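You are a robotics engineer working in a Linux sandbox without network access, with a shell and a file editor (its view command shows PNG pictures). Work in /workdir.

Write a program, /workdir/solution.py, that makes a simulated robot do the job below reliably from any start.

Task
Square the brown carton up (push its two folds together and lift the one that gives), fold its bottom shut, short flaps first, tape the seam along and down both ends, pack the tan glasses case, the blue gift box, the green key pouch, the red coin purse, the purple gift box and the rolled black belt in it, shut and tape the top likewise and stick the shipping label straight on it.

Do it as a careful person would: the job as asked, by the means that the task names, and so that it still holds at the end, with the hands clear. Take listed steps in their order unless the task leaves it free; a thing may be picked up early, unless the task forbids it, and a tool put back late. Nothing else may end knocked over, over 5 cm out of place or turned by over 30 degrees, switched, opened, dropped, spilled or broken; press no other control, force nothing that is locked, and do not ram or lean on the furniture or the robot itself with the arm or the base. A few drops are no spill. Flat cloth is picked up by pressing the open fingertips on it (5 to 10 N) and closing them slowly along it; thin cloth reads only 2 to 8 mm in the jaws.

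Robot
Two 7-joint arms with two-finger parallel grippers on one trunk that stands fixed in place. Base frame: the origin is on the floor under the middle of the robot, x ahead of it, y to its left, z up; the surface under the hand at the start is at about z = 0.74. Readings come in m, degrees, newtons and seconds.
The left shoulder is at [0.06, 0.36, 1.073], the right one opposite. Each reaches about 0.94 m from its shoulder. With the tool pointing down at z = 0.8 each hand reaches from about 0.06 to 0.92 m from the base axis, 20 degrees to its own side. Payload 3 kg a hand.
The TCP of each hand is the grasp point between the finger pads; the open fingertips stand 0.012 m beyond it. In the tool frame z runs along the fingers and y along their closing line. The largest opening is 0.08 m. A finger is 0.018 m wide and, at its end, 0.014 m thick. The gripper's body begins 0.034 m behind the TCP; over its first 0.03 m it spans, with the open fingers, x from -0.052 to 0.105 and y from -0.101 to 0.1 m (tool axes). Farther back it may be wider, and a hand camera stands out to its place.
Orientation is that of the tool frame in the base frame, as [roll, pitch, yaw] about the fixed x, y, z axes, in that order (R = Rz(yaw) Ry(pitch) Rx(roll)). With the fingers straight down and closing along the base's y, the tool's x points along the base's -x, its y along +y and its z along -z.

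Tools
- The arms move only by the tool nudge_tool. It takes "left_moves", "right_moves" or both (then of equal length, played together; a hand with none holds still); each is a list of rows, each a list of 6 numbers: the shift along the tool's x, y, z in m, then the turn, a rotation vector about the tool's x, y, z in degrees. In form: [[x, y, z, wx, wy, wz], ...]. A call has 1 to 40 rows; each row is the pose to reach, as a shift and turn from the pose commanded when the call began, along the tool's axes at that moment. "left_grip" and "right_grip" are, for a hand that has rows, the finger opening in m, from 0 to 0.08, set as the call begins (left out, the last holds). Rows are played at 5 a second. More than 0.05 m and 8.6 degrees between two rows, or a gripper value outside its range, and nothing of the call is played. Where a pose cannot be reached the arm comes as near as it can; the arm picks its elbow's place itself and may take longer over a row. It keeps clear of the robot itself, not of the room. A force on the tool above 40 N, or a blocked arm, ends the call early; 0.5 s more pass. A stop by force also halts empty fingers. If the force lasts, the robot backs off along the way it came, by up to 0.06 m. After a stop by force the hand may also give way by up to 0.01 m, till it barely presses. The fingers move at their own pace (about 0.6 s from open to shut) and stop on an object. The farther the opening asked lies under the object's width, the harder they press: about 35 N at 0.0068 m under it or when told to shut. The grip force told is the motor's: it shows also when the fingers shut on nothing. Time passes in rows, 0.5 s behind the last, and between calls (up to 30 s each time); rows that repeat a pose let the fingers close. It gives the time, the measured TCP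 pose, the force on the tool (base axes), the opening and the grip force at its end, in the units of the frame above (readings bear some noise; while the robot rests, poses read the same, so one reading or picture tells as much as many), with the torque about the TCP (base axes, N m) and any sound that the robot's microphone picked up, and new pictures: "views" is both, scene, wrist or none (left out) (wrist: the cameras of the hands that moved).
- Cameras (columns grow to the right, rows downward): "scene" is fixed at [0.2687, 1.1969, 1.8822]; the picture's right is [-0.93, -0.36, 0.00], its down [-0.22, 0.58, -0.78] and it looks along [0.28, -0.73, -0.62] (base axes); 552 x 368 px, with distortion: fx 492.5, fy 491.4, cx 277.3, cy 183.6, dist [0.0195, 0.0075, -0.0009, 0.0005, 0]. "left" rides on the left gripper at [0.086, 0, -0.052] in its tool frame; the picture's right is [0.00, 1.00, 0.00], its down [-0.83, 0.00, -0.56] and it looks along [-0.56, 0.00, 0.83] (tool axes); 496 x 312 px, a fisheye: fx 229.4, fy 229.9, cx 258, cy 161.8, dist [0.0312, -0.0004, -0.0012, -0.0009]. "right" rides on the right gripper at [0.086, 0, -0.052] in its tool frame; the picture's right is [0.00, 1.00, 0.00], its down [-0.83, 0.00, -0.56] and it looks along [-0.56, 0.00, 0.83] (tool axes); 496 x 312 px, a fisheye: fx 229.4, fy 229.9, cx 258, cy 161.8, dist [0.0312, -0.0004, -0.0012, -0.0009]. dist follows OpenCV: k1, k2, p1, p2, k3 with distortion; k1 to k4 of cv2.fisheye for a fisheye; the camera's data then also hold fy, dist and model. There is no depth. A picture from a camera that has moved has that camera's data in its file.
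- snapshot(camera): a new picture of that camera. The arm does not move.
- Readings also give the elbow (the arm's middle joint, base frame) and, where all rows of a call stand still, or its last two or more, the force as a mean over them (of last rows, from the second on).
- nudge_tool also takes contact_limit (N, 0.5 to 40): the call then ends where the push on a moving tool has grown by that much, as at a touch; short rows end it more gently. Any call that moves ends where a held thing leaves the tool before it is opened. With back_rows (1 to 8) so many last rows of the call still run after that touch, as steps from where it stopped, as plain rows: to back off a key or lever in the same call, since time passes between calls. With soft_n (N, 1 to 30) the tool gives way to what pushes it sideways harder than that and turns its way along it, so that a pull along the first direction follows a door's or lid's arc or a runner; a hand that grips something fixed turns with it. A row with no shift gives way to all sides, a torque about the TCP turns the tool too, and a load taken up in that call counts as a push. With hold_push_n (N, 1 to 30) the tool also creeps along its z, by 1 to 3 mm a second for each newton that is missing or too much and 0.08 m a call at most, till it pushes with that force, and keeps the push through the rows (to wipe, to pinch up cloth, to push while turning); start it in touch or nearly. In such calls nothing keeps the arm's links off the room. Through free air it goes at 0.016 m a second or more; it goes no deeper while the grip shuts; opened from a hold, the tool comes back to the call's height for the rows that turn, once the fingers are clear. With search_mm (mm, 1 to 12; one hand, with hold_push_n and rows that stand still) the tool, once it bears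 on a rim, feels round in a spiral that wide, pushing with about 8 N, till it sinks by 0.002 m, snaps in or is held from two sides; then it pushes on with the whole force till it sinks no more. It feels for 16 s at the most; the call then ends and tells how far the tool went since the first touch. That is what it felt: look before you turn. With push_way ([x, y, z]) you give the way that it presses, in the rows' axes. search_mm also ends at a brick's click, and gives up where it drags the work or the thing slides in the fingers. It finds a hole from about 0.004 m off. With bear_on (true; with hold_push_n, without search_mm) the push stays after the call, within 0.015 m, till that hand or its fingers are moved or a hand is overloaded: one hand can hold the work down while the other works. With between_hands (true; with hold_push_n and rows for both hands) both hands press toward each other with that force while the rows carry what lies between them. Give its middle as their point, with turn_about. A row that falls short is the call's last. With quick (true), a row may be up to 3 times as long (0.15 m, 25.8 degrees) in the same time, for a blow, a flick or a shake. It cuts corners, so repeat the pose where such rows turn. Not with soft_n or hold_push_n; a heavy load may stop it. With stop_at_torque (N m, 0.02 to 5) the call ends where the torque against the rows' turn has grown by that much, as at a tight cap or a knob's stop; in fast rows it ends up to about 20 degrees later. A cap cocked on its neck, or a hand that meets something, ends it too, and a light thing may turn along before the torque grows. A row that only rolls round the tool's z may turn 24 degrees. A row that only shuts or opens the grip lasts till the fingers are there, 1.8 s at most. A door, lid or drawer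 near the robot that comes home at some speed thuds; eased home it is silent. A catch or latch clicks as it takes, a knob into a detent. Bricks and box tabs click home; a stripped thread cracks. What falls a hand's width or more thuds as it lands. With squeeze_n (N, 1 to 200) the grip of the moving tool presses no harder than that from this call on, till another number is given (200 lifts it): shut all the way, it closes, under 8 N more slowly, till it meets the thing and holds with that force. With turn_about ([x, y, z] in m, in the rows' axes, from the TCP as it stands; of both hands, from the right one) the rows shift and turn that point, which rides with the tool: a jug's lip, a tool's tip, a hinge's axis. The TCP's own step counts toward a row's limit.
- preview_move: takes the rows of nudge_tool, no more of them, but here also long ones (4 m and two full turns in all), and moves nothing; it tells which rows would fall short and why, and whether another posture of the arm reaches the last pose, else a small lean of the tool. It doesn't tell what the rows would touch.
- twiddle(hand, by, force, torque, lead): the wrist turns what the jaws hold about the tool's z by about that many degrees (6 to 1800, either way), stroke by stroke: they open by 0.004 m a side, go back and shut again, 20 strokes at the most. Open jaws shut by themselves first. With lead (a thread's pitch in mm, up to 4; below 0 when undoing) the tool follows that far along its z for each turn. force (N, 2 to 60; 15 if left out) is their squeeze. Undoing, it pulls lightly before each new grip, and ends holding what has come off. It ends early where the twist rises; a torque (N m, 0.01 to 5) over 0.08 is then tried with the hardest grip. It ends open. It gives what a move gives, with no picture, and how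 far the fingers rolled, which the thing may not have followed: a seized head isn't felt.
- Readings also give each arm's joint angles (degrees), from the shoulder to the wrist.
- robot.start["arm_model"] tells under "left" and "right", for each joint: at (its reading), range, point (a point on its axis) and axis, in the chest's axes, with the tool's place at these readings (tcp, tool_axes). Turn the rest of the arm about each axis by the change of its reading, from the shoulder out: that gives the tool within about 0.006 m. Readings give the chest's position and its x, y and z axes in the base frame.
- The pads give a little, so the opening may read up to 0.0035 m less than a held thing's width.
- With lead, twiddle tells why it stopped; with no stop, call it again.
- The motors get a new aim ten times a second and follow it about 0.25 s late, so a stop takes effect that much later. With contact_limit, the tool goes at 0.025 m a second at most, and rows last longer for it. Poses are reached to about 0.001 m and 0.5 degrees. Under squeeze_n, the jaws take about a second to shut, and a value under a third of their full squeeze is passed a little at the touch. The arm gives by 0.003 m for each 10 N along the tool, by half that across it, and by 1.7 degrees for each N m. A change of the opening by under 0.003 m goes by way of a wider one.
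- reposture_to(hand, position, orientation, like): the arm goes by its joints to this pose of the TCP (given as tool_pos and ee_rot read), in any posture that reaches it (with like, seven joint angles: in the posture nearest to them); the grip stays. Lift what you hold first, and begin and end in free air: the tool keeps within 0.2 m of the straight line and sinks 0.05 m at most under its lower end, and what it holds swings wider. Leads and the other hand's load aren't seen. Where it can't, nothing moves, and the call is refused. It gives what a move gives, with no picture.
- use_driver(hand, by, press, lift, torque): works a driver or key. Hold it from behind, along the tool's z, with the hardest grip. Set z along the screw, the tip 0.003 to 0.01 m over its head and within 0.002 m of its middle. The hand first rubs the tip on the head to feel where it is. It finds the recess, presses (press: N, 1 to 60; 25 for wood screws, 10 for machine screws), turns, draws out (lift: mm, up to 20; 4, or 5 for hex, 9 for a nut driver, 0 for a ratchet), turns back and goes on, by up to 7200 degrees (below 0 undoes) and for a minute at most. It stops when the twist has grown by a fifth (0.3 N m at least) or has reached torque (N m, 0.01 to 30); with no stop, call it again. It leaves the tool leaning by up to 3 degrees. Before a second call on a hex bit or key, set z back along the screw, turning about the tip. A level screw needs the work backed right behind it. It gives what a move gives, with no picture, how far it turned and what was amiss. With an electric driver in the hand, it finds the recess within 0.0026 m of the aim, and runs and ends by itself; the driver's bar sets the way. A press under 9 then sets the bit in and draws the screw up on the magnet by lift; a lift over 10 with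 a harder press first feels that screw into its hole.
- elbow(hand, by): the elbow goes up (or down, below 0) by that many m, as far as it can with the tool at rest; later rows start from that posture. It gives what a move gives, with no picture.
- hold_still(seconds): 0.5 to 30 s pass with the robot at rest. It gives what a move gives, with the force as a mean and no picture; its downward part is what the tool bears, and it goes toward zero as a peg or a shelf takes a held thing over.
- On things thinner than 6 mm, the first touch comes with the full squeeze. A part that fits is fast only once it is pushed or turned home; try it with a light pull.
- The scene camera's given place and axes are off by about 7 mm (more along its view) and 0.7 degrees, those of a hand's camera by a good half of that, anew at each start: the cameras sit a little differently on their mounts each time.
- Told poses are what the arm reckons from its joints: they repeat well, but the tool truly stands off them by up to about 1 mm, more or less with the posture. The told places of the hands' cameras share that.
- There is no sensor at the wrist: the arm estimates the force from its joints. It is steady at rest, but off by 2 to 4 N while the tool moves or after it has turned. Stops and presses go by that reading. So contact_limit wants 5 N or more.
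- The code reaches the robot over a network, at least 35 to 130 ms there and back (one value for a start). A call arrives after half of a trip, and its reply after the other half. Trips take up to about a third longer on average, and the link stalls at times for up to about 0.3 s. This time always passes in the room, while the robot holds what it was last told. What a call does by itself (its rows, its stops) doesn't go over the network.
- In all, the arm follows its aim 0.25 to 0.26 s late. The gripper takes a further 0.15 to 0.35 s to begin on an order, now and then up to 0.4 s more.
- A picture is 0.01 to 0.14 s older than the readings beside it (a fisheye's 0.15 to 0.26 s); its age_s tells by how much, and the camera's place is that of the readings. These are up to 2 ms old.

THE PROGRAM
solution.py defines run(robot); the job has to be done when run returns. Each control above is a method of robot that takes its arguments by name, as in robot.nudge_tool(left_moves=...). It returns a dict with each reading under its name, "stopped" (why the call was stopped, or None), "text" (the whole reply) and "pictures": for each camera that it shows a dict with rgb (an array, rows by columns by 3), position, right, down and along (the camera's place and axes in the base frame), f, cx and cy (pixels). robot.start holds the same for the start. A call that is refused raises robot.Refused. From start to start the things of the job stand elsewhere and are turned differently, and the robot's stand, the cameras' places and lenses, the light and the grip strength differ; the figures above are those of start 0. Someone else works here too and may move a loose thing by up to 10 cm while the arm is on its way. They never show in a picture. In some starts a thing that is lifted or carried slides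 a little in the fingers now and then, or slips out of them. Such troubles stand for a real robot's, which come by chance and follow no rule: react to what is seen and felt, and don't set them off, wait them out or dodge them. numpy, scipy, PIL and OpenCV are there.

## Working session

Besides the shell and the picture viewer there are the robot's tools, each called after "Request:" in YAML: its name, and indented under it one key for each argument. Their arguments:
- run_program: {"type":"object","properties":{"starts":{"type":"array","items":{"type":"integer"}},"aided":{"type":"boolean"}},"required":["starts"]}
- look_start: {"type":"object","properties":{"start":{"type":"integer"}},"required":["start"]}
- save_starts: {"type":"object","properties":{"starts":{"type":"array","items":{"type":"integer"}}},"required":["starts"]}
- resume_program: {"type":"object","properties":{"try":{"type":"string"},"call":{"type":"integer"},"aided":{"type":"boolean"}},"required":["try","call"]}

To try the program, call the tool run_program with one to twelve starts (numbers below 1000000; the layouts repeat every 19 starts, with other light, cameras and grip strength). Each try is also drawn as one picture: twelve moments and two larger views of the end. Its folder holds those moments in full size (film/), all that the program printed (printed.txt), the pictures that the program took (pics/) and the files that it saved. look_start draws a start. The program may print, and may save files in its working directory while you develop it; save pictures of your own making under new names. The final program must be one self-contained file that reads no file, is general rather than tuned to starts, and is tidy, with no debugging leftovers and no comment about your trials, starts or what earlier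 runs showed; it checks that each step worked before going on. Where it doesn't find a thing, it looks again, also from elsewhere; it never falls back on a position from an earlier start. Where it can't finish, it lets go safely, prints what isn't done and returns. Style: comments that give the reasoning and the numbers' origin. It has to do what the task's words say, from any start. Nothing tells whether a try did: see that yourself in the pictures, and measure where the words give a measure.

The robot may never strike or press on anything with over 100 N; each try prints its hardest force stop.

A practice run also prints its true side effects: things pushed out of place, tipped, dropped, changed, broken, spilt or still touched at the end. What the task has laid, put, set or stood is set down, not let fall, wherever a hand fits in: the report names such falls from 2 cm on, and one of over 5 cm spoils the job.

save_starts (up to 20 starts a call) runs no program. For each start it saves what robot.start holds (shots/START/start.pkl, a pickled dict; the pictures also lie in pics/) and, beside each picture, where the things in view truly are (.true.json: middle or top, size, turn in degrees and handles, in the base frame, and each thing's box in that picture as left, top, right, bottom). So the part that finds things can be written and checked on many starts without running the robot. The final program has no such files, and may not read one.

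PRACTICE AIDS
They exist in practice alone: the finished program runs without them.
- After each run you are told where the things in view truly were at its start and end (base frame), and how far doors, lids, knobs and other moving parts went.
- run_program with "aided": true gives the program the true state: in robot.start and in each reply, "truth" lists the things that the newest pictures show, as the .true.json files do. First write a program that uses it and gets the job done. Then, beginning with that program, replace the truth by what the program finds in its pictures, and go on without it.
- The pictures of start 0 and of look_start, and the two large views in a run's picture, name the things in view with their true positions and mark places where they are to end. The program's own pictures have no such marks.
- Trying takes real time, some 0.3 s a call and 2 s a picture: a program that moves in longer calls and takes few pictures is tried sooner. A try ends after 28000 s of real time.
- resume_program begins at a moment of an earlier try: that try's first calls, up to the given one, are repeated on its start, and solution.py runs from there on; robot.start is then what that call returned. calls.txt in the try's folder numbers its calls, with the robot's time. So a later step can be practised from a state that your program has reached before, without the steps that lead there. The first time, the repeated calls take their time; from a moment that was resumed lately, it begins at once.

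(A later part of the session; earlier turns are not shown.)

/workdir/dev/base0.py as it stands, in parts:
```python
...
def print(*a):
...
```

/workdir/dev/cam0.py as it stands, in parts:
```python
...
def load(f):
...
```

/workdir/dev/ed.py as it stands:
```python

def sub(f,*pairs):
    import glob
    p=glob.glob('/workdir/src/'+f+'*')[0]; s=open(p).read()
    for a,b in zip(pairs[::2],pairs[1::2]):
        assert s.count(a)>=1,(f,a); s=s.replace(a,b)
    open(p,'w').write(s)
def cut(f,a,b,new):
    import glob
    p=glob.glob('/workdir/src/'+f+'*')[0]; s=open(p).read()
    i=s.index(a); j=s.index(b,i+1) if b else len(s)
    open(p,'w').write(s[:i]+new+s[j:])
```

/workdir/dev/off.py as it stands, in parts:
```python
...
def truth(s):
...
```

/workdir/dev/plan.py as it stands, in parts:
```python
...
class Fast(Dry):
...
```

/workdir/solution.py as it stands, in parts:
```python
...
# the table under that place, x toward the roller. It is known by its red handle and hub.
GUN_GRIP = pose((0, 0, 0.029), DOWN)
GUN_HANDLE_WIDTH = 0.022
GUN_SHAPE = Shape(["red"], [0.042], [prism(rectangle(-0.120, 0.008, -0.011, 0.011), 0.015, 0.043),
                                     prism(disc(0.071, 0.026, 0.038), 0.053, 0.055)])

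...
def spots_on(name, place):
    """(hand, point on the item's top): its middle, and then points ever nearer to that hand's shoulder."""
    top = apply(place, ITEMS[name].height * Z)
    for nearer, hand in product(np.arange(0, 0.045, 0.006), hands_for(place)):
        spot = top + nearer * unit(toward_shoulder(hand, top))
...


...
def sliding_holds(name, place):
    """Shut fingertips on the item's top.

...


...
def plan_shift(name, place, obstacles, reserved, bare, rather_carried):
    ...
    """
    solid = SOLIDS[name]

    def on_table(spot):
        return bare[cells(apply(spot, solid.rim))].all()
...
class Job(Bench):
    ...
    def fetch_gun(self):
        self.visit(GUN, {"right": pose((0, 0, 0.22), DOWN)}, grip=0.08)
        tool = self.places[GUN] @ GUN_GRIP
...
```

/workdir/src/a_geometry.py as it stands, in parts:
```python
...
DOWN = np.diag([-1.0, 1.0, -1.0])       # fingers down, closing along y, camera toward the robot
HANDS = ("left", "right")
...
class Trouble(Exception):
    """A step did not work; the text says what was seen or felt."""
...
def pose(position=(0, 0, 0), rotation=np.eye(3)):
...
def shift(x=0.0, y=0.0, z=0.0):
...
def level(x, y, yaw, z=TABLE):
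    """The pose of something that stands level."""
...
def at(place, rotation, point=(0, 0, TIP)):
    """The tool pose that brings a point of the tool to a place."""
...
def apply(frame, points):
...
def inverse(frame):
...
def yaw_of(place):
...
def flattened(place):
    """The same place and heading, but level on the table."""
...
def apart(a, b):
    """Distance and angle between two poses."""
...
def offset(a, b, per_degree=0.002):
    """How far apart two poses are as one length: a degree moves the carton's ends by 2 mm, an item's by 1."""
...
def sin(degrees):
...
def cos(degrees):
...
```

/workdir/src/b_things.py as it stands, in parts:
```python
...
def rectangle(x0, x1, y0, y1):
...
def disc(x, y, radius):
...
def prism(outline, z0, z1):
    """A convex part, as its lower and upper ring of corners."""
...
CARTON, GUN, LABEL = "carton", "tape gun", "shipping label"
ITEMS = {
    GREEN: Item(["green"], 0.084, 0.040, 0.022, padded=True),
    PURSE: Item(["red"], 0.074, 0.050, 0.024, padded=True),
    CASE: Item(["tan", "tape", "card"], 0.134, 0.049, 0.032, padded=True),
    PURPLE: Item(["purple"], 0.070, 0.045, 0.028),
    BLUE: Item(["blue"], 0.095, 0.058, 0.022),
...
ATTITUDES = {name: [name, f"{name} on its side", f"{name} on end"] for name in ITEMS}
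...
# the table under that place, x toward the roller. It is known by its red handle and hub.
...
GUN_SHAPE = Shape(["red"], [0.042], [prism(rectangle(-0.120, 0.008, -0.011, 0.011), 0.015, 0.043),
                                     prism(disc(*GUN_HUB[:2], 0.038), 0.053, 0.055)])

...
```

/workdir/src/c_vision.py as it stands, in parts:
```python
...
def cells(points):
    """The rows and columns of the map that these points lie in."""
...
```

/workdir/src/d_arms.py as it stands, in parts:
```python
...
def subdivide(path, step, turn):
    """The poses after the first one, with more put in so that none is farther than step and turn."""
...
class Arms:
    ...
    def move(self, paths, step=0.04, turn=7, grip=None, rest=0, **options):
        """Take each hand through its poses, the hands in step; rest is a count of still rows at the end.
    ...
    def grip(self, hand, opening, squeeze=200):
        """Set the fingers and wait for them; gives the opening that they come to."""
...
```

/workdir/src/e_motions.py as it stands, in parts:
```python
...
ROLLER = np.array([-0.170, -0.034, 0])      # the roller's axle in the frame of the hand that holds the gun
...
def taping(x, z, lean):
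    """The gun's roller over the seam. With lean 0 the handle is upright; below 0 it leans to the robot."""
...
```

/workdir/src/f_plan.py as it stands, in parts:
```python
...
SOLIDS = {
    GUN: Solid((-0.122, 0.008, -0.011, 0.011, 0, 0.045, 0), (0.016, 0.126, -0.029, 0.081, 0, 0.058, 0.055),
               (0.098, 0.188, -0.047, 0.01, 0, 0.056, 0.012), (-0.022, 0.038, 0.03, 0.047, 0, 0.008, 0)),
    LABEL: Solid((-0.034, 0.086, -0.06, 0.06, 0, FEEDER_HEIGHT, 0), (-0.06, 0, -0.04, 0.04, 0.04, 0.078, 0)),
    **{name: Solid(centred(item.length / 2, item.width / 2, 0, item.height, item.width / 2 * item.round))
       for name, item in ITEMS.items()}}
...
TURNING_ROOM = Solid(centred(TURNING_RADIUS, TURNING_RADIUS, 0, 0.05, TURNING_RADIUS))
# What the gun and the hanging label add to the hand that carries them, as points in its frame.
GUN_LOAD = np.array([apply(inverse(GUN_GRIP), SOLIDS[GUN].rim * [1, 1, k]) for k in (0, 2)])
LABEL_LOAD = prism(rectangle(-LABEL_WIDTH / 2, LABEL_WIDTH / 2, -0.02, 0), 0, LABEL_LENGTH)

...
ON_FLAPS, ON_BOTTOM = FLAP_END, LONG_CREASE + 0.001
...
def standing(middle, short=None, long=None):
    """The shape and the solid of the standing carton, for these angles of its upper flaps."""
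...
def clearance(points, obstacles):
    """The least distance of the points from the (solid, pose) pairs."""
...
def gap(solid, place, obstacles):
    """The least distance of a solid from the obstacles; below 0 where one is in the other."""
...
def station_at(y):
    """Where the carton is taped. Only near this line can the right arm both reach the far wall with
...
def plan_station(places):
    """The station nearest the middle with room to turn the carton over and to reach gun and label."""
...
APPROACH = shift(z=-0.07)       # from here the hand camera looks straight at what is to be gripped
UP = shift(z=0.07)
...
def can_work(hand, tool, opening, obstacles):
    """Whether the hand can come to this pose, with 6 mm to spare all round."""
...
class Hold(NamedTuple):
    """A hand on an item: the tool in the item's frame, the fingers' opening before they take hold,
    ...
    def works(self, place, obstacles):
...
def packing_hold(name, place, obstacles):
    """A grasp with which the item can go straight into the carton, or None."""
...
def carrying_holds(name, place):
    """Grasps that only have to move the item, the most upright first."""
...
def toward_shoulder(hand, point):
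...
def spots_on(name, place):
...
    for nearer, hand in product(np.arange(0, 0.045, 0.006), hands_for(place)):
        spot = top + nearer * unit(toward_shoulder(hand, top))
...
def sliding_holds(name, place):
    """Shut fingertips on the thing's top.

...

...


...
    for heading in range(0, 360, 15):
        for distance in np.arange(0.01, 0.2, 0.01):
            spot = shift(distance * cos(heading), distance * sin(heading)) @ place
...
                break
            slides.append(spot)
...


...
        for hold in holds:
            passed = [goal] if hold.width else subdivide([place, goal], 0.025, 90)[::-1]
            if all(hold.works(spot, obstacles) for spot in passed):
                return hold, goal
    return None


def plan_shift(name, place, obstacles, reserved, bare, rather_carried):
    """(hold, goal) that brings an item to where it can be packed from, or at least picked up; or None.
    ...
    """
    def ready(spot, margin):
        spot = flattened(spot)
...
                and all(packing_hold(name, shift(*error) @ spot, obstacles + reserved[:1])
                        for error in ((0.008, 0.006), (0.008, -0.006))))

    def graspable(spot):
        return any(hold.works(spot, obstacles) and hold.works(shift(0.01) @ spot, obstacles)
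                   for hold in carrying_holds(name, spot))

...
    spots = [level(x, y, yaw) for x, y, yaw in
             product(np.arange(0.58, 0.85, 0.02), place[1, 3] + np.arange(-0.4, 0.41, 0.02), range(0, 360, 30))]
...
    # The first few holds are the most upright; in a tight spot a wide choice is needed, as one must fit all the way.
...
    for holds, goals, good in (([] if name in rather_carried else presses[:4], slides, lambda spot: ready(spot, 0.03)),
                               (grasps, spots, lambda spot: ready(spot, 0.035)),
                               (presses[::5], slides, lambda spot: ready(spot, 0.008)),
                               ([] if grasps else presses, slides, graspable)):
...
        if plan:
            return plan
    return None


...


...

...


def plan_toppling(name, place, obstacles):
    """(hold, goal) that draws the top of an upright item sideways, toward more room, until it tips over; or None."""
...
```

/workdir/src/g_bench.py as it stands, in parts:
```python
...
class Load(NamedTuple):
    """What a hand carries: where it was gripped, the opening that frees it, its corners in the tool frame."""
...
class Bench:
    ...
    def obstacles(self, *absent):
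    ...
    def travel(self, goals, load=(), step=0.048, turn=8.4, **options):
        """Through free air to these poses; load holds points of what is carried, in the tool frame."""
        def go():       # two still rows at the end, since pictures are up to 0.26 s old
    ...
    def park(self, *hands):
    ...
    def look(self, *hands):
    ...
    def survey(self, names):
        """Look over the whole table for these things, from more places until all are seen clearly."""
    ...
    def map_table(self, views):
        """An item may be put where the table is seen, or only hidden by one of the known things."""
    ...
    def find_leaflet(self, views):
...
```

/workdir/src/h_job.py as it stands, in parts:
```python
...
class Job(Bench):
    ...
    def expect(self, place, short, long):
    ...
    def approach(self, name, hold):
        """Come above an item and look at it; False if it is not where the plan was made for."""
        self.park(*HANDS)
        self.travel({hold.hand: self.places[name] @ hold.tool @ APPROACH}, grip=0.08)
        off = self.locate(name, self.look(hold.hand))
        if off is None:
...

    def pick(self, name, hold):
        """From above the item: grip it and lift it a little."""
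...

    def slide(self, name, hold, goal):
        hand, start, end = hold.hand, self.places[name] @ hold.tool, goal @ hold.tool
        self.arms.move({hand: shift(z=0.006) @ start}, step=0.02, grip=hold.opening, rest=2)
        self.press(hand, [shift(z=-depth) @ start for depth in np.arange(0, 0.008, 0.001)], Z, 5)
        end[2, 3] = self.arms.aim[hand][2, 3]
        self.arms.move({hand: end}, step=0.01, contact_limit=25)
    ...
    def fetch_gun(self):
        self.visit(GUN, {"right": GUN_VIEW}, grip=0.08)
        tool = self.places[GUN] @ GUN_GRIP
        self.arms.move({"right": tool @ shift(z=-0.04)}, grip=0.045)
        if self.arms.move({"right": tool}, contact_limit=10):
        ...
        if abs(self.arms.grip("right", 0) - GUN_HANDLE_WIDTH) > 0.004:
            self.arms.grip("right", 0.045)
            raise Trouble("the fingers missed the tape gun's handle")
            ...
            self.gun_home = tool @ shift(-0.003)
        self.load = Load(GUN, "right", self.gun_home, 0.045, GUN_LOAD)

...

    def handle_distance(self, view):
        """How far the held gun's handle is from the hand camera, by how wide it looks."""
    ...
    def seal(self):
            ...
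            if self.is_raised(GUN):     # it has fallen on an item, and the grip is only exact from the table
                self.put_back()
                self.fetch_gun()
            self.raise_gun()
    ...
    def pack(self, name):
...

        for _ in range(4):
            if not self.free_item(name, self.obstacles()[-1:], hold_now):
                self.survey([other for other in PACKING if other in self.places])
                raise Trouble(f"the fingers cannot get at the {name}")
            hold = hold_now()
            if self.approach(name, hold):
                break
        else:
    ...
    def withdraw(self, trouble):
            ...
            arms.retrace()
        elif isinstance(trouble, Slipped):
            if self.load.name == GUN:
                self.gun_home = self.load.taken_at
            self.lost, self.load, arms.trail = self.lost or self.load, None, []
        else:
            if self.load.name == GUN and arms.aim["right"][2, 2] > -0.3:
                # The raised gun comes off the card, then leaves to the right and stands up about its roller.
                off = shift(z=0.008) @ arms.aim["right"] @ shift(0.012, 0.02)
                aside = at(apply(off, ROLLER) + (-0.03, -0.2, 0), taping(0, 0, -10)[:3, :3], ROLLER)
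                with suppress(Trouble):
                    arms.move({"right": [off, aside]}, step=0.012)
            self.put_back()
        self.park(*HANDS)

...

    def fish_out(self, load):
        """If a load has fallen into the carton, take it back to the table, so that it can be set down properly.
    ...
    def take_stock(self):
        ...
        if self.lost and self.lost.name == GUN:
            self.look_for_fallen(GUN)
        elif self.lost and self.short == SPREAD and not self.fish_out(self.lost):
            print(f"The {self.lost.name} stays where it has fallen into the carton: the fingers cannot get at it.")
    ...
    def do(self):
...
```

```bash
cd /workdir && python3 - <<'E'
exec(open('dev/ed.py').read())
sub('b_','''GUN_HANDLE_WIDTH = 0.022
''','''GUN_HANDLE_WIDTH, GUN_HUB = 0.022, (0.071, 0.026, 0.058)
''','prism(disc(0.071, 0.026, 0.038), 0.053, 0.055)','prism(disc(*GUN_HUB[:2], 0.038), 0.053, 0.055)')
sub('f_','''    """(hand, point on the item's top): its middle, and then points ever nearer to that hand's shoulder."""
    top = apply(place, ITEMS[name].height * Z)
''','''    """(hand, point on the thing's top): its middle, and then points ever nearer to that hand's shoulder."""
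    top = apply(place, GUN_HUB if name == GUN else ITEMS[name].height * Z)
''','"""Shut fingertips on the item\'s top.','"""Shut fingertips on the thing\'s top.',
'''def plan_shift(name, place, obstacles, reserved, bare, rather_carried):''','''def working(holds, place, obstacles, count):
    """The first of these holds that the hand can come to."""
    return list(islice((hold for hold in holds if hold.works(place, obstacles)), count))


def free_slides(solid, place, obstacles, bare):
    """The places on the bare table that a thing can be slid to in a straight line, the nearest first."""
    least, slides = min(gap(solid, place, obstacles) - 0.001, 0.008), []
    for heading in range(0, 360, 15):
        for distance in np.arange(0.01, 0.2, 0.01):
            spot = shift(distance * cos(heading), distance * sin(heading)) @ place
            if not bare[cells(apply(spot, solid.rim))].all() or gap(solid, spot, obstacles) < least:
                break
            slides.append(spot)
    return sorted(slides, key=lambda spot: apart(spot, place)[0])


def first_plan(holds, place, goals, obstacles):
    """(hold, goal) for the first goal that one of the holds can take the thing to; or None."""
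    for goal in goals if holds else []:
        for hold in holds:
            passed = [goal] if hold.width else subdivide([place, goal], 0.025, 90)[::-1]
            if all(hold.works(spot, obstacles) for spot in passed):
                return hold, goal
    return None


def plan_shift(name, place, obstacles, reserved, bare, rather_carried):''')
cut('f_','''    solid = SOLIDS[name]

    def on_table''','def plan_toppling','''    def ready(spot, margin):
        spot = flattened(spot)
        rim = apply(spot, SOLIDS[name].rim)
        return (bare[cells(rim)].all() and clearance(rim, obstacles) > margin and clearance(rim, reserved) > 0.02
                and all(packing_hold(name, shift(*error) @ spot, obstacles + reserved[:1])
                        for error in ((0.008, 0.006), (0.008, -0.006))))

    def graspable(spot):
        return any(hold.works(spot, obstacles) and hold.works(shift(0.01) @ spot, obstacles)
                   for hold in carrying_holds(name, spot))

    slides = free_slides(SOLIDS[name], place, obstacles, bare)
    spots = [level(x, y, yaw) for x, y, yaw in
             product(np.arange(0.58, 0.85, 0.02), place[1, 3] + np.arange(-0.4, 0.41, 0.02), range(0, 360, 30))]
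    spots.sort(key=lambda spot: offset(spot, place, 0.0005))
    # The first few holds are the most upright; in a tight spot a wide choice is needed, as one must fit all the way.
    presses = working(sliding_holds(name, place), place, obstacles, 200)
    grasps = working(carrying_holds(name, place), place, obstacles, 4)
    for holds, goals, good in (([] if name in rather_carried else presses[:4], slides, lambda spot: ready(spot, 0.03)),
                               (grasps, spots, lambda spot: ready(spot, 0.035)),
                               (presses[::5], slides, lambda spot: ready(spot, 0.008)),
                               ([] if grasps else presses, slides, graspable)):
        plan = first_plan(holds, place, filter(good, goals), obstacles)
        if plan:
            return plan
    return None


def gun_in_reach(place, obstacles):
    return all(can_work("right", place @ tool, 0.045, obstacles) for tool in (GUN_GRIP, GUN_VIEW))


def plan_gun_shift(place, obstacles, bare):
    """(hold, goal) that slides the tape gun by its hub to where the right hand can grip it; or None."""
    def good(spot):     # it may turn a little on the way
        return all(gun_in_reach(shift(0.015) @ spot @ level(0, 0, turn, 0), obstacles) for turn in (10, -10))

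    return first_plan(working(sliding_holds(GUN, place), place, obstacles, 200)[::5], place,
                      filter(good, free_slides(SOLIDS[GUN], place, obstacles, bare)), obstacles)


''')
sub('b_','GUN_GRIP = pose((0, 0, 0.029), DOWN)\n','GUN_GRIP, GUN_VIEW = pose((0, 0, 0.029), DOWN), pose((0, 0, 0.22), DOWN)\n')
sub('h_','{"right": pose((0, 0, 0.22), DOWN)}','{"right": GUN_VIEW}')
E
cat > dev/gun.py <<'E'
# the gun at random landing places: can it be gripped, or slid to where it can?
exec(open('/workdir/dev/plan.py').read().split("def sim")[0])
def sim(i):
    r=np.random.default_rng(i); k=i%19; j=Fast(truth(k)); j.k=k; j.places.update(j.P); j.map_table(None); j.station=plan_station(j.places); top=i%2
    j.middle=ON_BOTTOM if top else ON_FLAPS; j.expect(j.station,None,50)
    for n in ATTITUDES:
        if top or abs(j.places[n][1,3]-j.station[1,3])<.3: del j.places[n]
    ob=j.obstacles(GUN)
    while 1:
        T=level(r.uniform(.68,.92),j.station[1,3]+r.uniform(-.4,.03),r.uniform(-140,-30))@shift(-.071,-.026)
        if gap(SOLIDS[GUN],T,ob)>0: break
    t0=time.process_time(); o='direct'
    if not gun_in_reach(T,ob):
        p=plan_gun_shift(T,ob,j.bare); o='NONE slides %d presses %d'%(len(free_slides(SOLIDS[GUN],T,ob,j.bare)),len(working(sliding_holds(GUN,T),T,ob,3))) if not p else 'slide %s %s'%(p[0].hand,np.round((p[1]-T)[:2,3],2))
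    return i,k,'top' if top else 'bot',np.round(apply(T,GUN_HUB)[:2]-[0,j.station[1,3]],2),round(yaw_of(T)),o,round(time.process_time()-t0)
if __name__=='__main__':
    from multiprocessing import Pool
    R=[]
    for r in Pool(2).imap(sim,eval(sys.argv[1])):
        R.append(r)
        if r[5]!='direct': print(*r,flush=True)
    print(len(R),'direct',sum(r[5]=='direct' for r in R),'none',sum('NONE' in r[5] for r in R))
E
OMP_NUM_THREADS=1 timeout 500 python3 dev/gun.py "range(50)"
```

```text
0 0 bot [ 0.83 -0.28] -135 NONE slides 294 presses 3 7
1 1 top [ 0.91 -0.27] -93 NONE slides 143 presses 3 7
5 5 top [ 0.87 -0.05] -83 NONE slides 223 presses 3 20
6 6 bot [ 0.81 -0.25] -99 NONE slides 252 presses 3 10
8 8 bot [ 0.87 -0.03] -97 NONE slides 225 presses 0 36
9 9 top [ 0.89 -0.28] -74 slide right [-0.03  0.01] 5
10 10 bot [ 0.85 -0.04] -93 NONE slides 212 presses 0 47
12 12 bot [ 0.72 -0.25] -115 NONE slides 71 presses 3 5
14 14 bot [ 0.88 -0.24] -63 NONE slides 104 presses 3 6
15 15 top [ 0.85 -0.05] -102 NONE slides 195 presses 3 23
16 16 bot [ 0.82 -0.21] -130 NONE slides 162 presses 3 9
17 17 top [ 0.88 -0.33] -79 slide right [-0.03  0.01] 4
18 18 bot [ 0.83 -0.15] -88 NONE slides 176 presses 3 18
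20 1 bot [ 0.75 -0.2 ] -127 NONE slides 131 presses 3 7
22 3 bot [ 0.77 -0.31] -130 NONE slides 280 presses 3 7
23 4 top [ 0.85 -0.12] -126 NONE slides 158 presses 3 14
24 5 bot [ 0.88 -0.09] -95 NONE slides 249 presses 3 35
25 6 top [ 0.72 -0.4 ] -116 NONE slides 276 presses 3 18
26 7 bot [ 0.8 -0.3] -133 NONE slides 124 presses 3 8
27 8 top [ 0.85 -0.27] -127 NONE slides 301 presses 3 5
28 9 bot [ 0.88 -0.02] -56 NONE slides 171 presses 0 37
29 10 top [ 0.74 -0.34] -138 NONE slides 311 presses 3 7
30 11 bot [ 0.74 -0.22] -130 NONE slides 163 presses 3 7
32 13 bot [ 0.81 -0.22] -123 NONE slides 157 presses 3 9
33 14 top [ 0.86 -0.17] -118 NONE slides 262 presses 3 9
34 15 bot [ 0.89 -0.01] -83 NONE slides 219 presses 0 33
35 16 top [ 0.76 -0.2 ] -37 slide right [ 0.03 -0.02] 6
36 17 bot [ 0.9 -0. ] -103 NONE slides 220 presses 0 30
37 18 top [ 0.85 -0.12] -132 NONE slides 96 presses 3 10
39 1 top [ 0.8  -0.17] -125 NONE slides 166 presses 3 8
40 2 bot [ 0.86 -0.35] -128 NONE slides 261 presses 3 5
41 3 top [ 0.91 -0.07] -126 NONE slides 121 presses 3 19
42 4 bot [ 0.86 -0.06] -126 NONE slides 117 presses 0 48
43 5 top [ 0.84 -0.38] -138 NONE slides 260 presses 3 7
45 7 top [ 0.87 -0.14] -95 NONE slides 283 presses 3 9
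46 8 bot [ 0.83 -0.07] -84 NONE slides 171 presses 3 59
47 9 top [ 0.86 -0.08] -89 NONE slides 261 presses 3 13
48 10 bot [ 0.79 -0.24] -120 NONE slides 244 presses 3 7
49 11 top [0.87 0.03] -84 NONE slides 210 presses 3 14
50 direct 11 none 36
```

```bash
cd /workdir && python3 - <<'E'
exec(open('dev/ed.py').read())
cut('f_','def gun_in_reach','def plan_toppling','''def gun_in_reach(place, obstacles):
    return all(can_work("right", place @ tool, GUN_OPENING, obstacles) for tool in (GUN_GRIP, GUN_VIEW))


def plan_gun_shift(place, obstacles, bare):
    """(hold, goal) of the next move that brings the fallen gun to where it can be taken up for taping; or None.

    It mostly lands turned farther than the wrist can follow, and is then gripped from the other side.
    """
    backward = Hold("right", level(0, 0, 180, 0) @ GUN_GRIP, GUN_OPENING, GUN_HANDLE_WIDTH)

    def ready(spot):
        return (bare[cells(apply(spot, SOLIDS[GUN].rim))].all() and gap(SOLIDS[GUN], spot, obstacles) > 0.01
                and gun_in_reach(spot, obstacles) and gun_in_reach(shift(0.015, 0.015) @ spot, obstacles))

    def graspable(spot):        # slid by its hub, it may turn a little
        return all(backward.works(shift(0.015) @ spot @ level(0, 0, turn, 0), obstacles) for turn in (10, -10))

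    spots = [level(x, y, yaw) for x, y, yaw in
             product(np.arange(0.66, 0.8, 0.02), np.arange(-0.4, -0.1, 0.02), range(-60, 16, 15))]
    spots.sort(key=lambda spot: offset(spot, place))
    return (first_plan(working([backward], place, obstacles, 1), place, filter(ready, spots), obstacles)
            or first_plan(working(sliding_holds(GUN, place), place, obstacles, 200)[::5], place,
                          filter(graspable, free_slides(SOLIDS[GUN], place, obstacles, bare)), obstacles))


''')
sub('b_','GUN_HANDLE_WIDTH, GUN_HUB = 0.022, (0.071, 0.026, 0.058)','GUN_HANDLE_WIDTH, GUN_OPENING, GUN_HUB = 0.022, 0.045, (0.071, 0.026, 0.058)')
sub('f_','''# What the gun and the hanging label add to the hand that carries them, as points in its frame.
GUN_LOAD = np.array([apply(inverse(GUN_GRIP), SOLIDS[GUN].rim * [1, 1, k]) for k in (0, 2)])
''','''CORNERS = {GUN: np.array([SOLIDS[GUN].rim * [1, 1, k] for k in (0, 2)]),
           **{name: prism(rectangle(-item.length, item.length, -item.width, item.width) / 2, 0, item.height)
              for name, item in ITEMS.items()}}
# What the gun and the hanging label add to the hand that carries them, as points in its frame.
GUN_LOAD = apply(inverse(GUN_GRIP), CORNERS[GUN])
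''')
cut('h_','    def pick(self','    def slide(self','''    def pick(self, name, hold, squeeze=25, **pace):
        """From above the thing: grip it and lift it a little."""
        hand, tool = hold.hand, self.places[name] @ hold.tool
        self.arms.move({hand: tool @ shift(z=-0.04)}, grip=hold.opening)
        if self.arms.move({hand: tool}, contact_limit=10):
            raise Trouble(f"the hand met something on its way to the {name}")
        width = self.arms.grip(hand, 0, squeeze)
        if abs(width - hold.width) > 0.005:
            self.arms.grip(hand, hold.opening)
            raise Trouble(f"the fingers shut to {width:.3f} m on the {name}")
        self.load = Load(name, hand, tool, hold.opening, apply(inverse(hold.tool), CORNERS[name]))
        self.arms.move({hand: [shift(z=0.01) @ tool, UP @ tool]}, **pace)

    def put_down(self, hand, tool, opening):
        """Lower the load until it touches, for it may have slid in the fingers, and let go."""
        self.arms.move({hand: tool}, step=0.01, contact_limit=7)
        self.arms.grip(hand, opening)
        self.load, self.arms.trail = None, []

    def put_back(self):
        """Return the load to where it was taken from, gently enough for the heavy tape gun."""
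        _, hand, tool, opening, corners = self.load
        self.travel({hand: shift(z=0.11) @ tool}, corners, 0.025, 6)
        self.arms.move({hand: shift(z=0.026) @ tool}, step=0.012)     # at the very fingertips it hangs that much lower
        self.put_down(hand, tool, opening)
        self.arms.move({hand: UP @ tool})

    def carry(self, name, hold, goal):
        hand, end = hold.hand, goal @ hold.tool
        squeeze, pace = (200, {"step": 0.01, "turn": 5}) if name == GUN else (25, {})
        self.pick(name, hold, squeeze, **pace)
        self.travel({hand: end @ APPROACH}, self.load.corners, **pace)
        self.arms.move({hand: shift(z=0.02) @ end}, **pace)
        self.put_down(hand, end, hold.opening)
        self.places[name] = goal

''')
sub('h_','''        self.press(hand, [shift(z=-depth) @ start for depth in np.arange(0, 0.008, 0.001)], Z, 5)
''','''        force = 12 if name == GUN else 5       # the pads have to drag the thing's weight along as well
        self.press(hand, [shift(z=-depth) @ start for depth in np.arange(0, 0.005 + force / 1800, 0.001)], Z, force)
''','grip=0.045)','grip=GUN_OPENING)','self.arms.grip("right", 0.045)','self.arms.grip("right", GUN_OPENING)','self.gun_home, 0.045, GUN_LOAD)','self.gun_home, GUN_OPENING, GUN_LOAD)',
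'''    def handle_distance(self, view):''','''    def return_gun(self):
        self.gun_has_slid(*self.look("right"))
        self.places[GUN] = self.gun_home @ inverse(GUN_GRIP)
        self.put_back()

    def handle_distance(self, view):''',
'''                self.put_back()
                self.fetch_gun()''','''                self.return_gun()
                self.fetch_gun()''','''        self.put_back()
        self.strip_cut,''','''        self.return_gun()
        self.strip_cut,''',
'''            self.look_for_fallen(GUN)
''','''            self.retrieve_gun()
''','''    def fish_out(self, load):''','''    def retrieve_gun(self):
        """Get the fallen gun to lie where the right hand can take it up; failing that, it is tried as it lies."""
        self.look_for_fallen(GUN)
        for _ in range(5):
            place, obstacles = self.places[GUN], self.obstacles(GUN)
            plan = not gun_in_reach(place, obstacles) and plan_gun_shift(place, obstacles, self.bare)
            if not plan:
                return
            self.shift_item(GUN, *plan)
            self.look_for_fallen(GUN)

    def fish_out(self, load):''')
cut('h_','''        elif isinstance(trouble, Slipped):''','''        self.park(*HANDS)

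    def is_raised''','''        elif isinstance(trouble, Slipped):
            self.lost, self.load, arms.trail = self.lost or self.load, None, []
        elif self.load.name == GUN and not self.lost:
            if arms.aim["right"][2, 2] > -0.3:
                # The raised gun comes off the card, then leaves to the right and stands up about its roller.
                off = shift(z=0.008) @ arms.aim["right"] @ shift(0.012, 0.02)
                aside = at(apply(off, ROLLER) + (-0.03, -0.2, 0), taping(0, 0, -10)[:3, :3], ROLLER)
                with suppress(Trouble):
                    arms.move({"right": [off, aside]}, step=0.012)
            self.return_gun()
        else:
            self.put_back()
''')
E
python3 - <<'E'
s=open('/workdir/dev/gun.py').read()
a=s.index("    if not gun_in_reach"); b=s.index("    return i,k")
s=s[:a]+'''    P=T
    for _ in range(4):
        if gun_in_reach(P,ob): break
        p=plan_gun_shift(P,ob,j.bare); o=o.replace('direct','')
        if not p: o+='NONE slides %d presses %d'%(len(free_slides(SOLIDS[GUN],P,ob,j.bare)),len(working(sliding_holds(GUN,P),P,ob,3))); break
        o+='%s %s %s %d; '%('carry' if p[0].width else 'slide',p[0].hand,np.round((p[1]-P)[:2,3],2),yaw_of(p[1])); P=p[1]
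'''+s[b:]
open('/workdir/dev/gun.py','w').write(s)
E
OMP_NUM_THREADS=1 timeout 570 python3 dev/gun.py "range(50)"
```

```text
0 0 bot [ 0.83 -0.28] -135 slide right [-0.04 -0.03] -135; carry right [-0.02 -0.02] -59;  7
1 1 top [ 0.91 -0.27] -93 slide right [-0.07  0.  ] -93; carry right [-0.02 -0.05] -59;  5
5 5 top [ 0.87 -0.05] -83 slide right [-0.05 -0.18] -83; carry right [-0.01 -0.06] -59;  19
6 6 bot [ 0.81 -0.25] -99 slide right [-0.02 -0.03] -99; carry right [-0.02 -0.03] -59;  9
8 8 bot [ 0.87 -0.03] -97 NONE slides 225 presses 0 38
9 9 top [ 0.89 -0.28] -74 slide right [-0.02 -0.01] -73;  6
10 10 bot [ 0.85 -0.04] -93 NONE slides 212 presses 0 65
12 12 bot [ 0.72 -0.25] -115 NONE slides 71 presses 3 4
14 14 bot [ 0.88 -0.24] -63 NONE slides 104 presses 3 6
15 15 top [ 0.85 -0.05] -102 NONE slides 195 presses 3 25
16 16 bot [ 0.82 -0.21] -130 slide right [-0.02 -0.09] -129; carry right [-0.02 -0.03] -59;  9
17 17 top [ 0.88 -0.33] -79 slide right [-0.02  0.01] -78;  5
18 18 bot [ 0.83 -0.15] -88 slide right [ 0.   -0.14] -87; carry right [-0.01 -0.04] -59;  21
20 1 bot [ 0.75 -0.2 ] -127 slide right [-0.04 -0.07] -126; carry right [-0.01 -0.02] -29;  6
22 3 bot [ 0.77 -0.31] -130 carry right [ 0.01 -0.02] -59;  0
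23 4 top [ 0.85 -0.12] -126 slide right [-0.1  -0.16] -125; carry right [ 0.01 -0.04] -59;  11
24 5 bot [ 0.88 -0.09] -95 NONE slides 249 presses 3 50
25 6 top [ 0.72 -0.4 ] -116 carry right [-0.01  0.  ] -59;  0
26 7 bot [ 0.8 -0.3] -133 NONE slides 124 presses 3 5
27 8 top [ 0.85 -0.27] -127 slide right [-0.06 -0.02] -126; carry right [-0.01 -0.03] -59;  4
28 9 bot [ 0.88 -0.02] -56 NONE slides 171 presses 0 30
29 10 top [ 0.74 -0.34] -138 carry right [ 0. -0.] -59;  0
30 11 bot [ 0.74 -0.22] -130 slide right [ 0.   -0.06] -129; carry right [-0.   -0.03] 0;  9
32 13 bot [ 0.81 -0.22] -123 slide right [-0.09 -0.05] -123; carry right [-0.   -0.03] -29;  9
33 14 top [ 0.86 -0.17] -118 slide right [-0.06 -0.1 ] -117; carry right [-0.01 -0.04] -59;  8
34 15 bot [ 0.89 -0.01] -83 NONE slides 219 presses 0 31
35 16 top [ 0.76 -0.2 ] -37 slide right [ 0.03 -0.02] -37;  6
36 17 bot [ 0.9 -0. ] -103 NONE slides 220 presses 0 29
37 18 top [ 0.85 -0.12] -132 slide right [-0.09 -0.15] -132; slide right [-0.01 -0.01] -132; carry right [ 0.01 -0.04] -59;  15
39 1 top [ 0.8  -0.17] -125 slide right [ 0.  -0.1] -125; carry right [-0.02 -0.04] -59;  6
40 2 bot [ 0.86 -0.35] -128 slide right [-0.04 -0.03] -128; carry right [-0.04  0.02] -59;  6
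41 3 top [ 0.91 -0.07] -126 NONE slides 121 presses 3 24
42 4 bot [ 0.86 -0.06] -126 NONE slides 117 presses 0 66
43 5 top [ 0.84 -0.38] -138 slide right [-0.04 -0.03] -137; carry right [-0.03  0.01] -59;  6
45 7 top [ 0.87 -0.14] -95 slide right [-0.08 -0.08] -95; carry right [-0.01 -0.08] -59;  10
46 8 bot [ 0.83 -0.07] -84 NONE slides 171 presses 3 52
47 9 top [ 0.86 -0.08] -89 slide right [-0.05 -0.17] -88; carry right [-0.   -0.07] -59;  19
48 10 bot [ 0.79 -0.24] -120 slide right [ 0.   -0.06] -120; carry right [-0.01 -0.02] -29;  9
49 11 top [0.87 0.03] -84 NONE slides 210 presses 3 18
50 direct 11 none 14
```

```bash
cd /workdir && python3 - <<'E'
exec(open('dev/ed.py').read())
cut('f_','def plan_gun_shift','def plan_toppling','''def plan_gun_shift(place, obstacles, bare):
    """(hold, goal) of the next move that brings the fallen gun to where it can be taken up for taping; or None.

    If it has turned farther than the wrist can follow, it is gripped from the other side and turned back. Where
    there is no room or reach for that, it is first slid by its hub toward the place ahead of the right shoulder.
    """
    def ready(spot):
        return (bare[cells(apply(spot, SOLIDS[GUN].rim))].all() and gap(SOLIDS[GUN], spot, obstacles) > 0.01
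                and gun_in_reach(spot, obstacles) and gun_in_reach(shift(0.015, 0.015) @ spot, obstacles))

    def remoteness(spot):
        return np.linalg.norm(toward_shoulder("right", spot[:3, 3] - 0.62 * X))

    backward = Hold("right", level(0, 0, 180, 0) @ GUN_GRIP, GUN_OPENING, GUN_HANDLE_WIDTH)
    spots = [level(x, y, yaw) for x, y, yaw in
             product(np.arange(0.66, 0.8, 0.02), np.arange(-0.4, -0.1, 0.02), range(-45, 16, 15))]
    spots.sort(key=lambda spot: offset(spot, place))
    plan = first_plan(working([backward], place, obstacles, 1), place, filter(ready, spots), obstacles)
    if plan:
        return plan
    nearer = [spot for spot in free_slides(SOLIDS[GUN], place, obstacles, bare)
              if remoteness(spot) < remoteness(place) - 0.015]
    return first_plan(working(sliding_holds(GUN, place), place, obstacles, 100)[::8], place,
                      sorted(nearer, key=remoteness), obstacles)


''')
E
OMP_NUM_THREADS=1 timeout 570 python3 dev/gun.py "[0,1,5,9,12,14,15,18,20,24,26,30,35,37,41,46,49]"
cat > dev/x5.py <<'E'

def adopt(job,middle,names):
    job.middle=middle; job.carton_shape,job.carton_solid=standing(middle,None,50); job.short,job.long=None,50
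    job.park(*HANDS); v=job.survey(names); job.map_table(v); job.find_leaflet(v)
def experiment(job):
    adopt(job,ON_BOTTOM,[CARTON,GUN,LABEL]); home=level(.722,-.170,5)@shift(-.034,-.017)
    job.station=plan_station({**job.places,GUN:home}); job.station=station_at(round(job.places[CARTON][1,3],2))
    job.gun_home=home@GUN_GRIP; job.lost=Load(GUN,'right',job.gun_home,.045,GUN_LOAD)
    st=[('stock',job.take_stock),('seal',job.seal)]; job.steps=lambda: st; job.do()
E
src/mk.py 25 dev/x5.py
```

```text
0 0 bot [ 0.83 -0.28] -135 slide right [-0.13 -0.13] -135; carry right [0.03 0.03] -45;  3
1 1 top [ 0.91 -0.27] -93 slide right [-0.11  0.  ] -93;  3
5 5 top [ 0.87 -0.05] -83 slide right [-0.05 -0.18] -83; carry right [-0.01 -0.06] -45;  18
9 9 top [ 0.89 -0.28] -74 slide right [-0.13 -0.13] -73;  3
12 12 bot [ 0.72 -0.25] -115 NONE slides 71 presses 3 2
14 14 bot [ 0.88 -0.24] -63 slide right [ 0.04 -0.07] -62; slide right [ 0.   -0.03] -62; NONE slides 57 presses 3 8
15 15 top [ 0.85 -0.05] -102 slide right [-0.05 -0.18] -102; slide right [-0.1  -0.16] -102;  28
18 18 bot [ 0.83 -0.15] -88 slide right [ 0.   -0.14] -87; carry right [-0.01 -0.02] -45;  10
20 1 bot [ 0.75 -0.2 ] -127 slide right [-0.06 -0.1 ] -126; carry right [0.01 0.01] -29;  4
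24 5 bot [ 0.88 -0.09] -95 slide right [-0.05 -0.18] -94; carry right [-0.05 -0.03] -45;  30
26 7 bot [ 0.8 -0.3] -133 NONE slides 124 presses 3 4
30 11 bot [ 0.74 -0.22] -130 slide right [-0.06 -0.1 ] -129; carry right [-0.01  0.01] -14;  4
35 16 top [ 0.76 -0.2 ] -37 slide right [ 0.   -0.18] -37;  3
37 18 top [ 0.85 -0.12] -132 slide right [-0.1  -0.16] -132; carry right [-0.02 -0.01] -45;  6
41 3 top [ 0.91 -0.07] -126 slide right [-0.1  -0.16] -126; slide right [-0.13 -0.13] -126; carry right [-0. -0.] -45;  18
46 8 bot [ 0.83 -0.07] -84 slide right [ 0.04 -0.15] -83; slide right [-0.04 -0.07] -83;  33
49 11 top [0.87 0.03] -84 slide left [ 0.   -0.03] -83; NONE slides 224 presses 3 45
17 direct 0 none 4
```

Request:
resume_program:
  try: "082_start347"
  call: 402
  aided: true

```text
start 347: the program ran to its end; ended at 1547 s after 179 calls; force stops 0; side effects: none; picture: runs/084_start347/film.png
truly, at the start (base frame, m): brown carton middle [0.743, 0.198, 0.742], turned -98.0 degrees; tan glasses case middle [0.701, 0.576, 0.756], turned 5.0 degrees; brown carton inside top [0.699, 0.204, 0.828], turned -98.0 degrees; blue gift box middle [0.823, -0.374, 0.751], turned -111.0 degrees; green key pouch middle [0.696, -0.303, 0.751], turned -1.0 degrees; red coin purse middle [0.74, 0.378, 0.752], turned -2.0 degrees; purple gift box middle [0.921, -0.34, 0.754], turned -179.0 degrees; rolled black belt middle [0.63, 0.402, 0.755], turned -79.0 degrees; shipping label middle [0.868, 0.401, 0.815], turned -89.0 degrees; red tape gun middle [0.725, -0.173, 0.769], turned 5.0 degrees; brown carton back wall middle [0.72, 0.029, 0.752], turned to 178.0 degrees (shut 90.0, open 0.0); brown carton back bottom flap middle [0.627,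 0.042, 0.752], turned to 0.0 degrees (shut 90.0, open 0.0); brown carton left bottom flap middle [0.659, 0.245, 0.749], turned to 0.0 degrees (shut 90.0, open 0.0); brown carton back top flap middle [0.813, 0.017, 0.752], turned to 0.0 degrees (shut 90.0, open 0.0); brown carton front bottom flap middle [0.65, 0.21, 0.742], turned to 0.0 degrees (shut 90.0, open 0.0); brown carton left wall middle [0.748, 0.232, 0.749], turned to 2.0 degrees (shut 90.0, open 0.0)
truly, at the end (base frame, m): brown carton middle [0.622, -0.019, 0.792], turned 171.0 degrees; shipping label middle [0.868, 0.401, 0.815], turned -89.0 degrees; brown carton back top flap middle [0.639, 0.12, 0.869], turned to 53.2 degrees (shut 90.0, open 0.0); brown carton back wall middle [0.644, 0.154, 0.792], turned to 91.7 degrees (shut 90.0, open 0.0); brown carton right top flap middle [0.556, 0.081, 0.84], turned to 88.8 degrees (shut 90.0, open 0.0); brown carton right wall middle [0.513, 0.087, 0.792], turned to 88.3 degrees (shut 90.0, open 0.0); brown carton front top flap middle [0.628, 0.016, 0.869], turned to 53.1 degrees (shut 90.0, open 0.0); brown carton left top flap middle [0.711, 0.054, 0.84], turned to 88.8 degrees (shut 90.0, open 0.0)
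truly, parts that move: brown carton back wall turns from 90 (shut) to 0 (open) degrees: 178 at the start, 47.6 to 178 on the way, 91.7 at the end; brown carton back bottom flap turns from 90 (shut) to 0 (open) degrees: 0 at the start, 0 to 90.3 on the way, 90 at the end; brown carton left bottom flap turns from 90 (shut) to 0 (open) degrees: 0 at the start, 0 to 149 on the way, 89.7 at the end; brown carton back top flap turns from 90 (shut) to 0 (open) degrees: 0 at the start, -67.7 to 90 on the way, 53.2 at the end; brown carton front bottom flap turns from 90 (shut) to 0 (open) degrees: 0 at the start, 0 to 90.3 on the way, 90 at the end; brown carton left wall turns from 90 (shut) to 0 (open) degrees: 2 at the start, 2 to 132.4 on the way, 88.3 at the end; brown carton front top flap turns from 90 (shut) to 0 (open) degrees: 0 at the start, -67.3 to 89.8 on the way, 53.1 at the end; brown carton left top flap turns from 90 (shut) to 0 (open) degrees: 0 at the start, -68.4 to 142.8 on the way, 88.8 at the end
```

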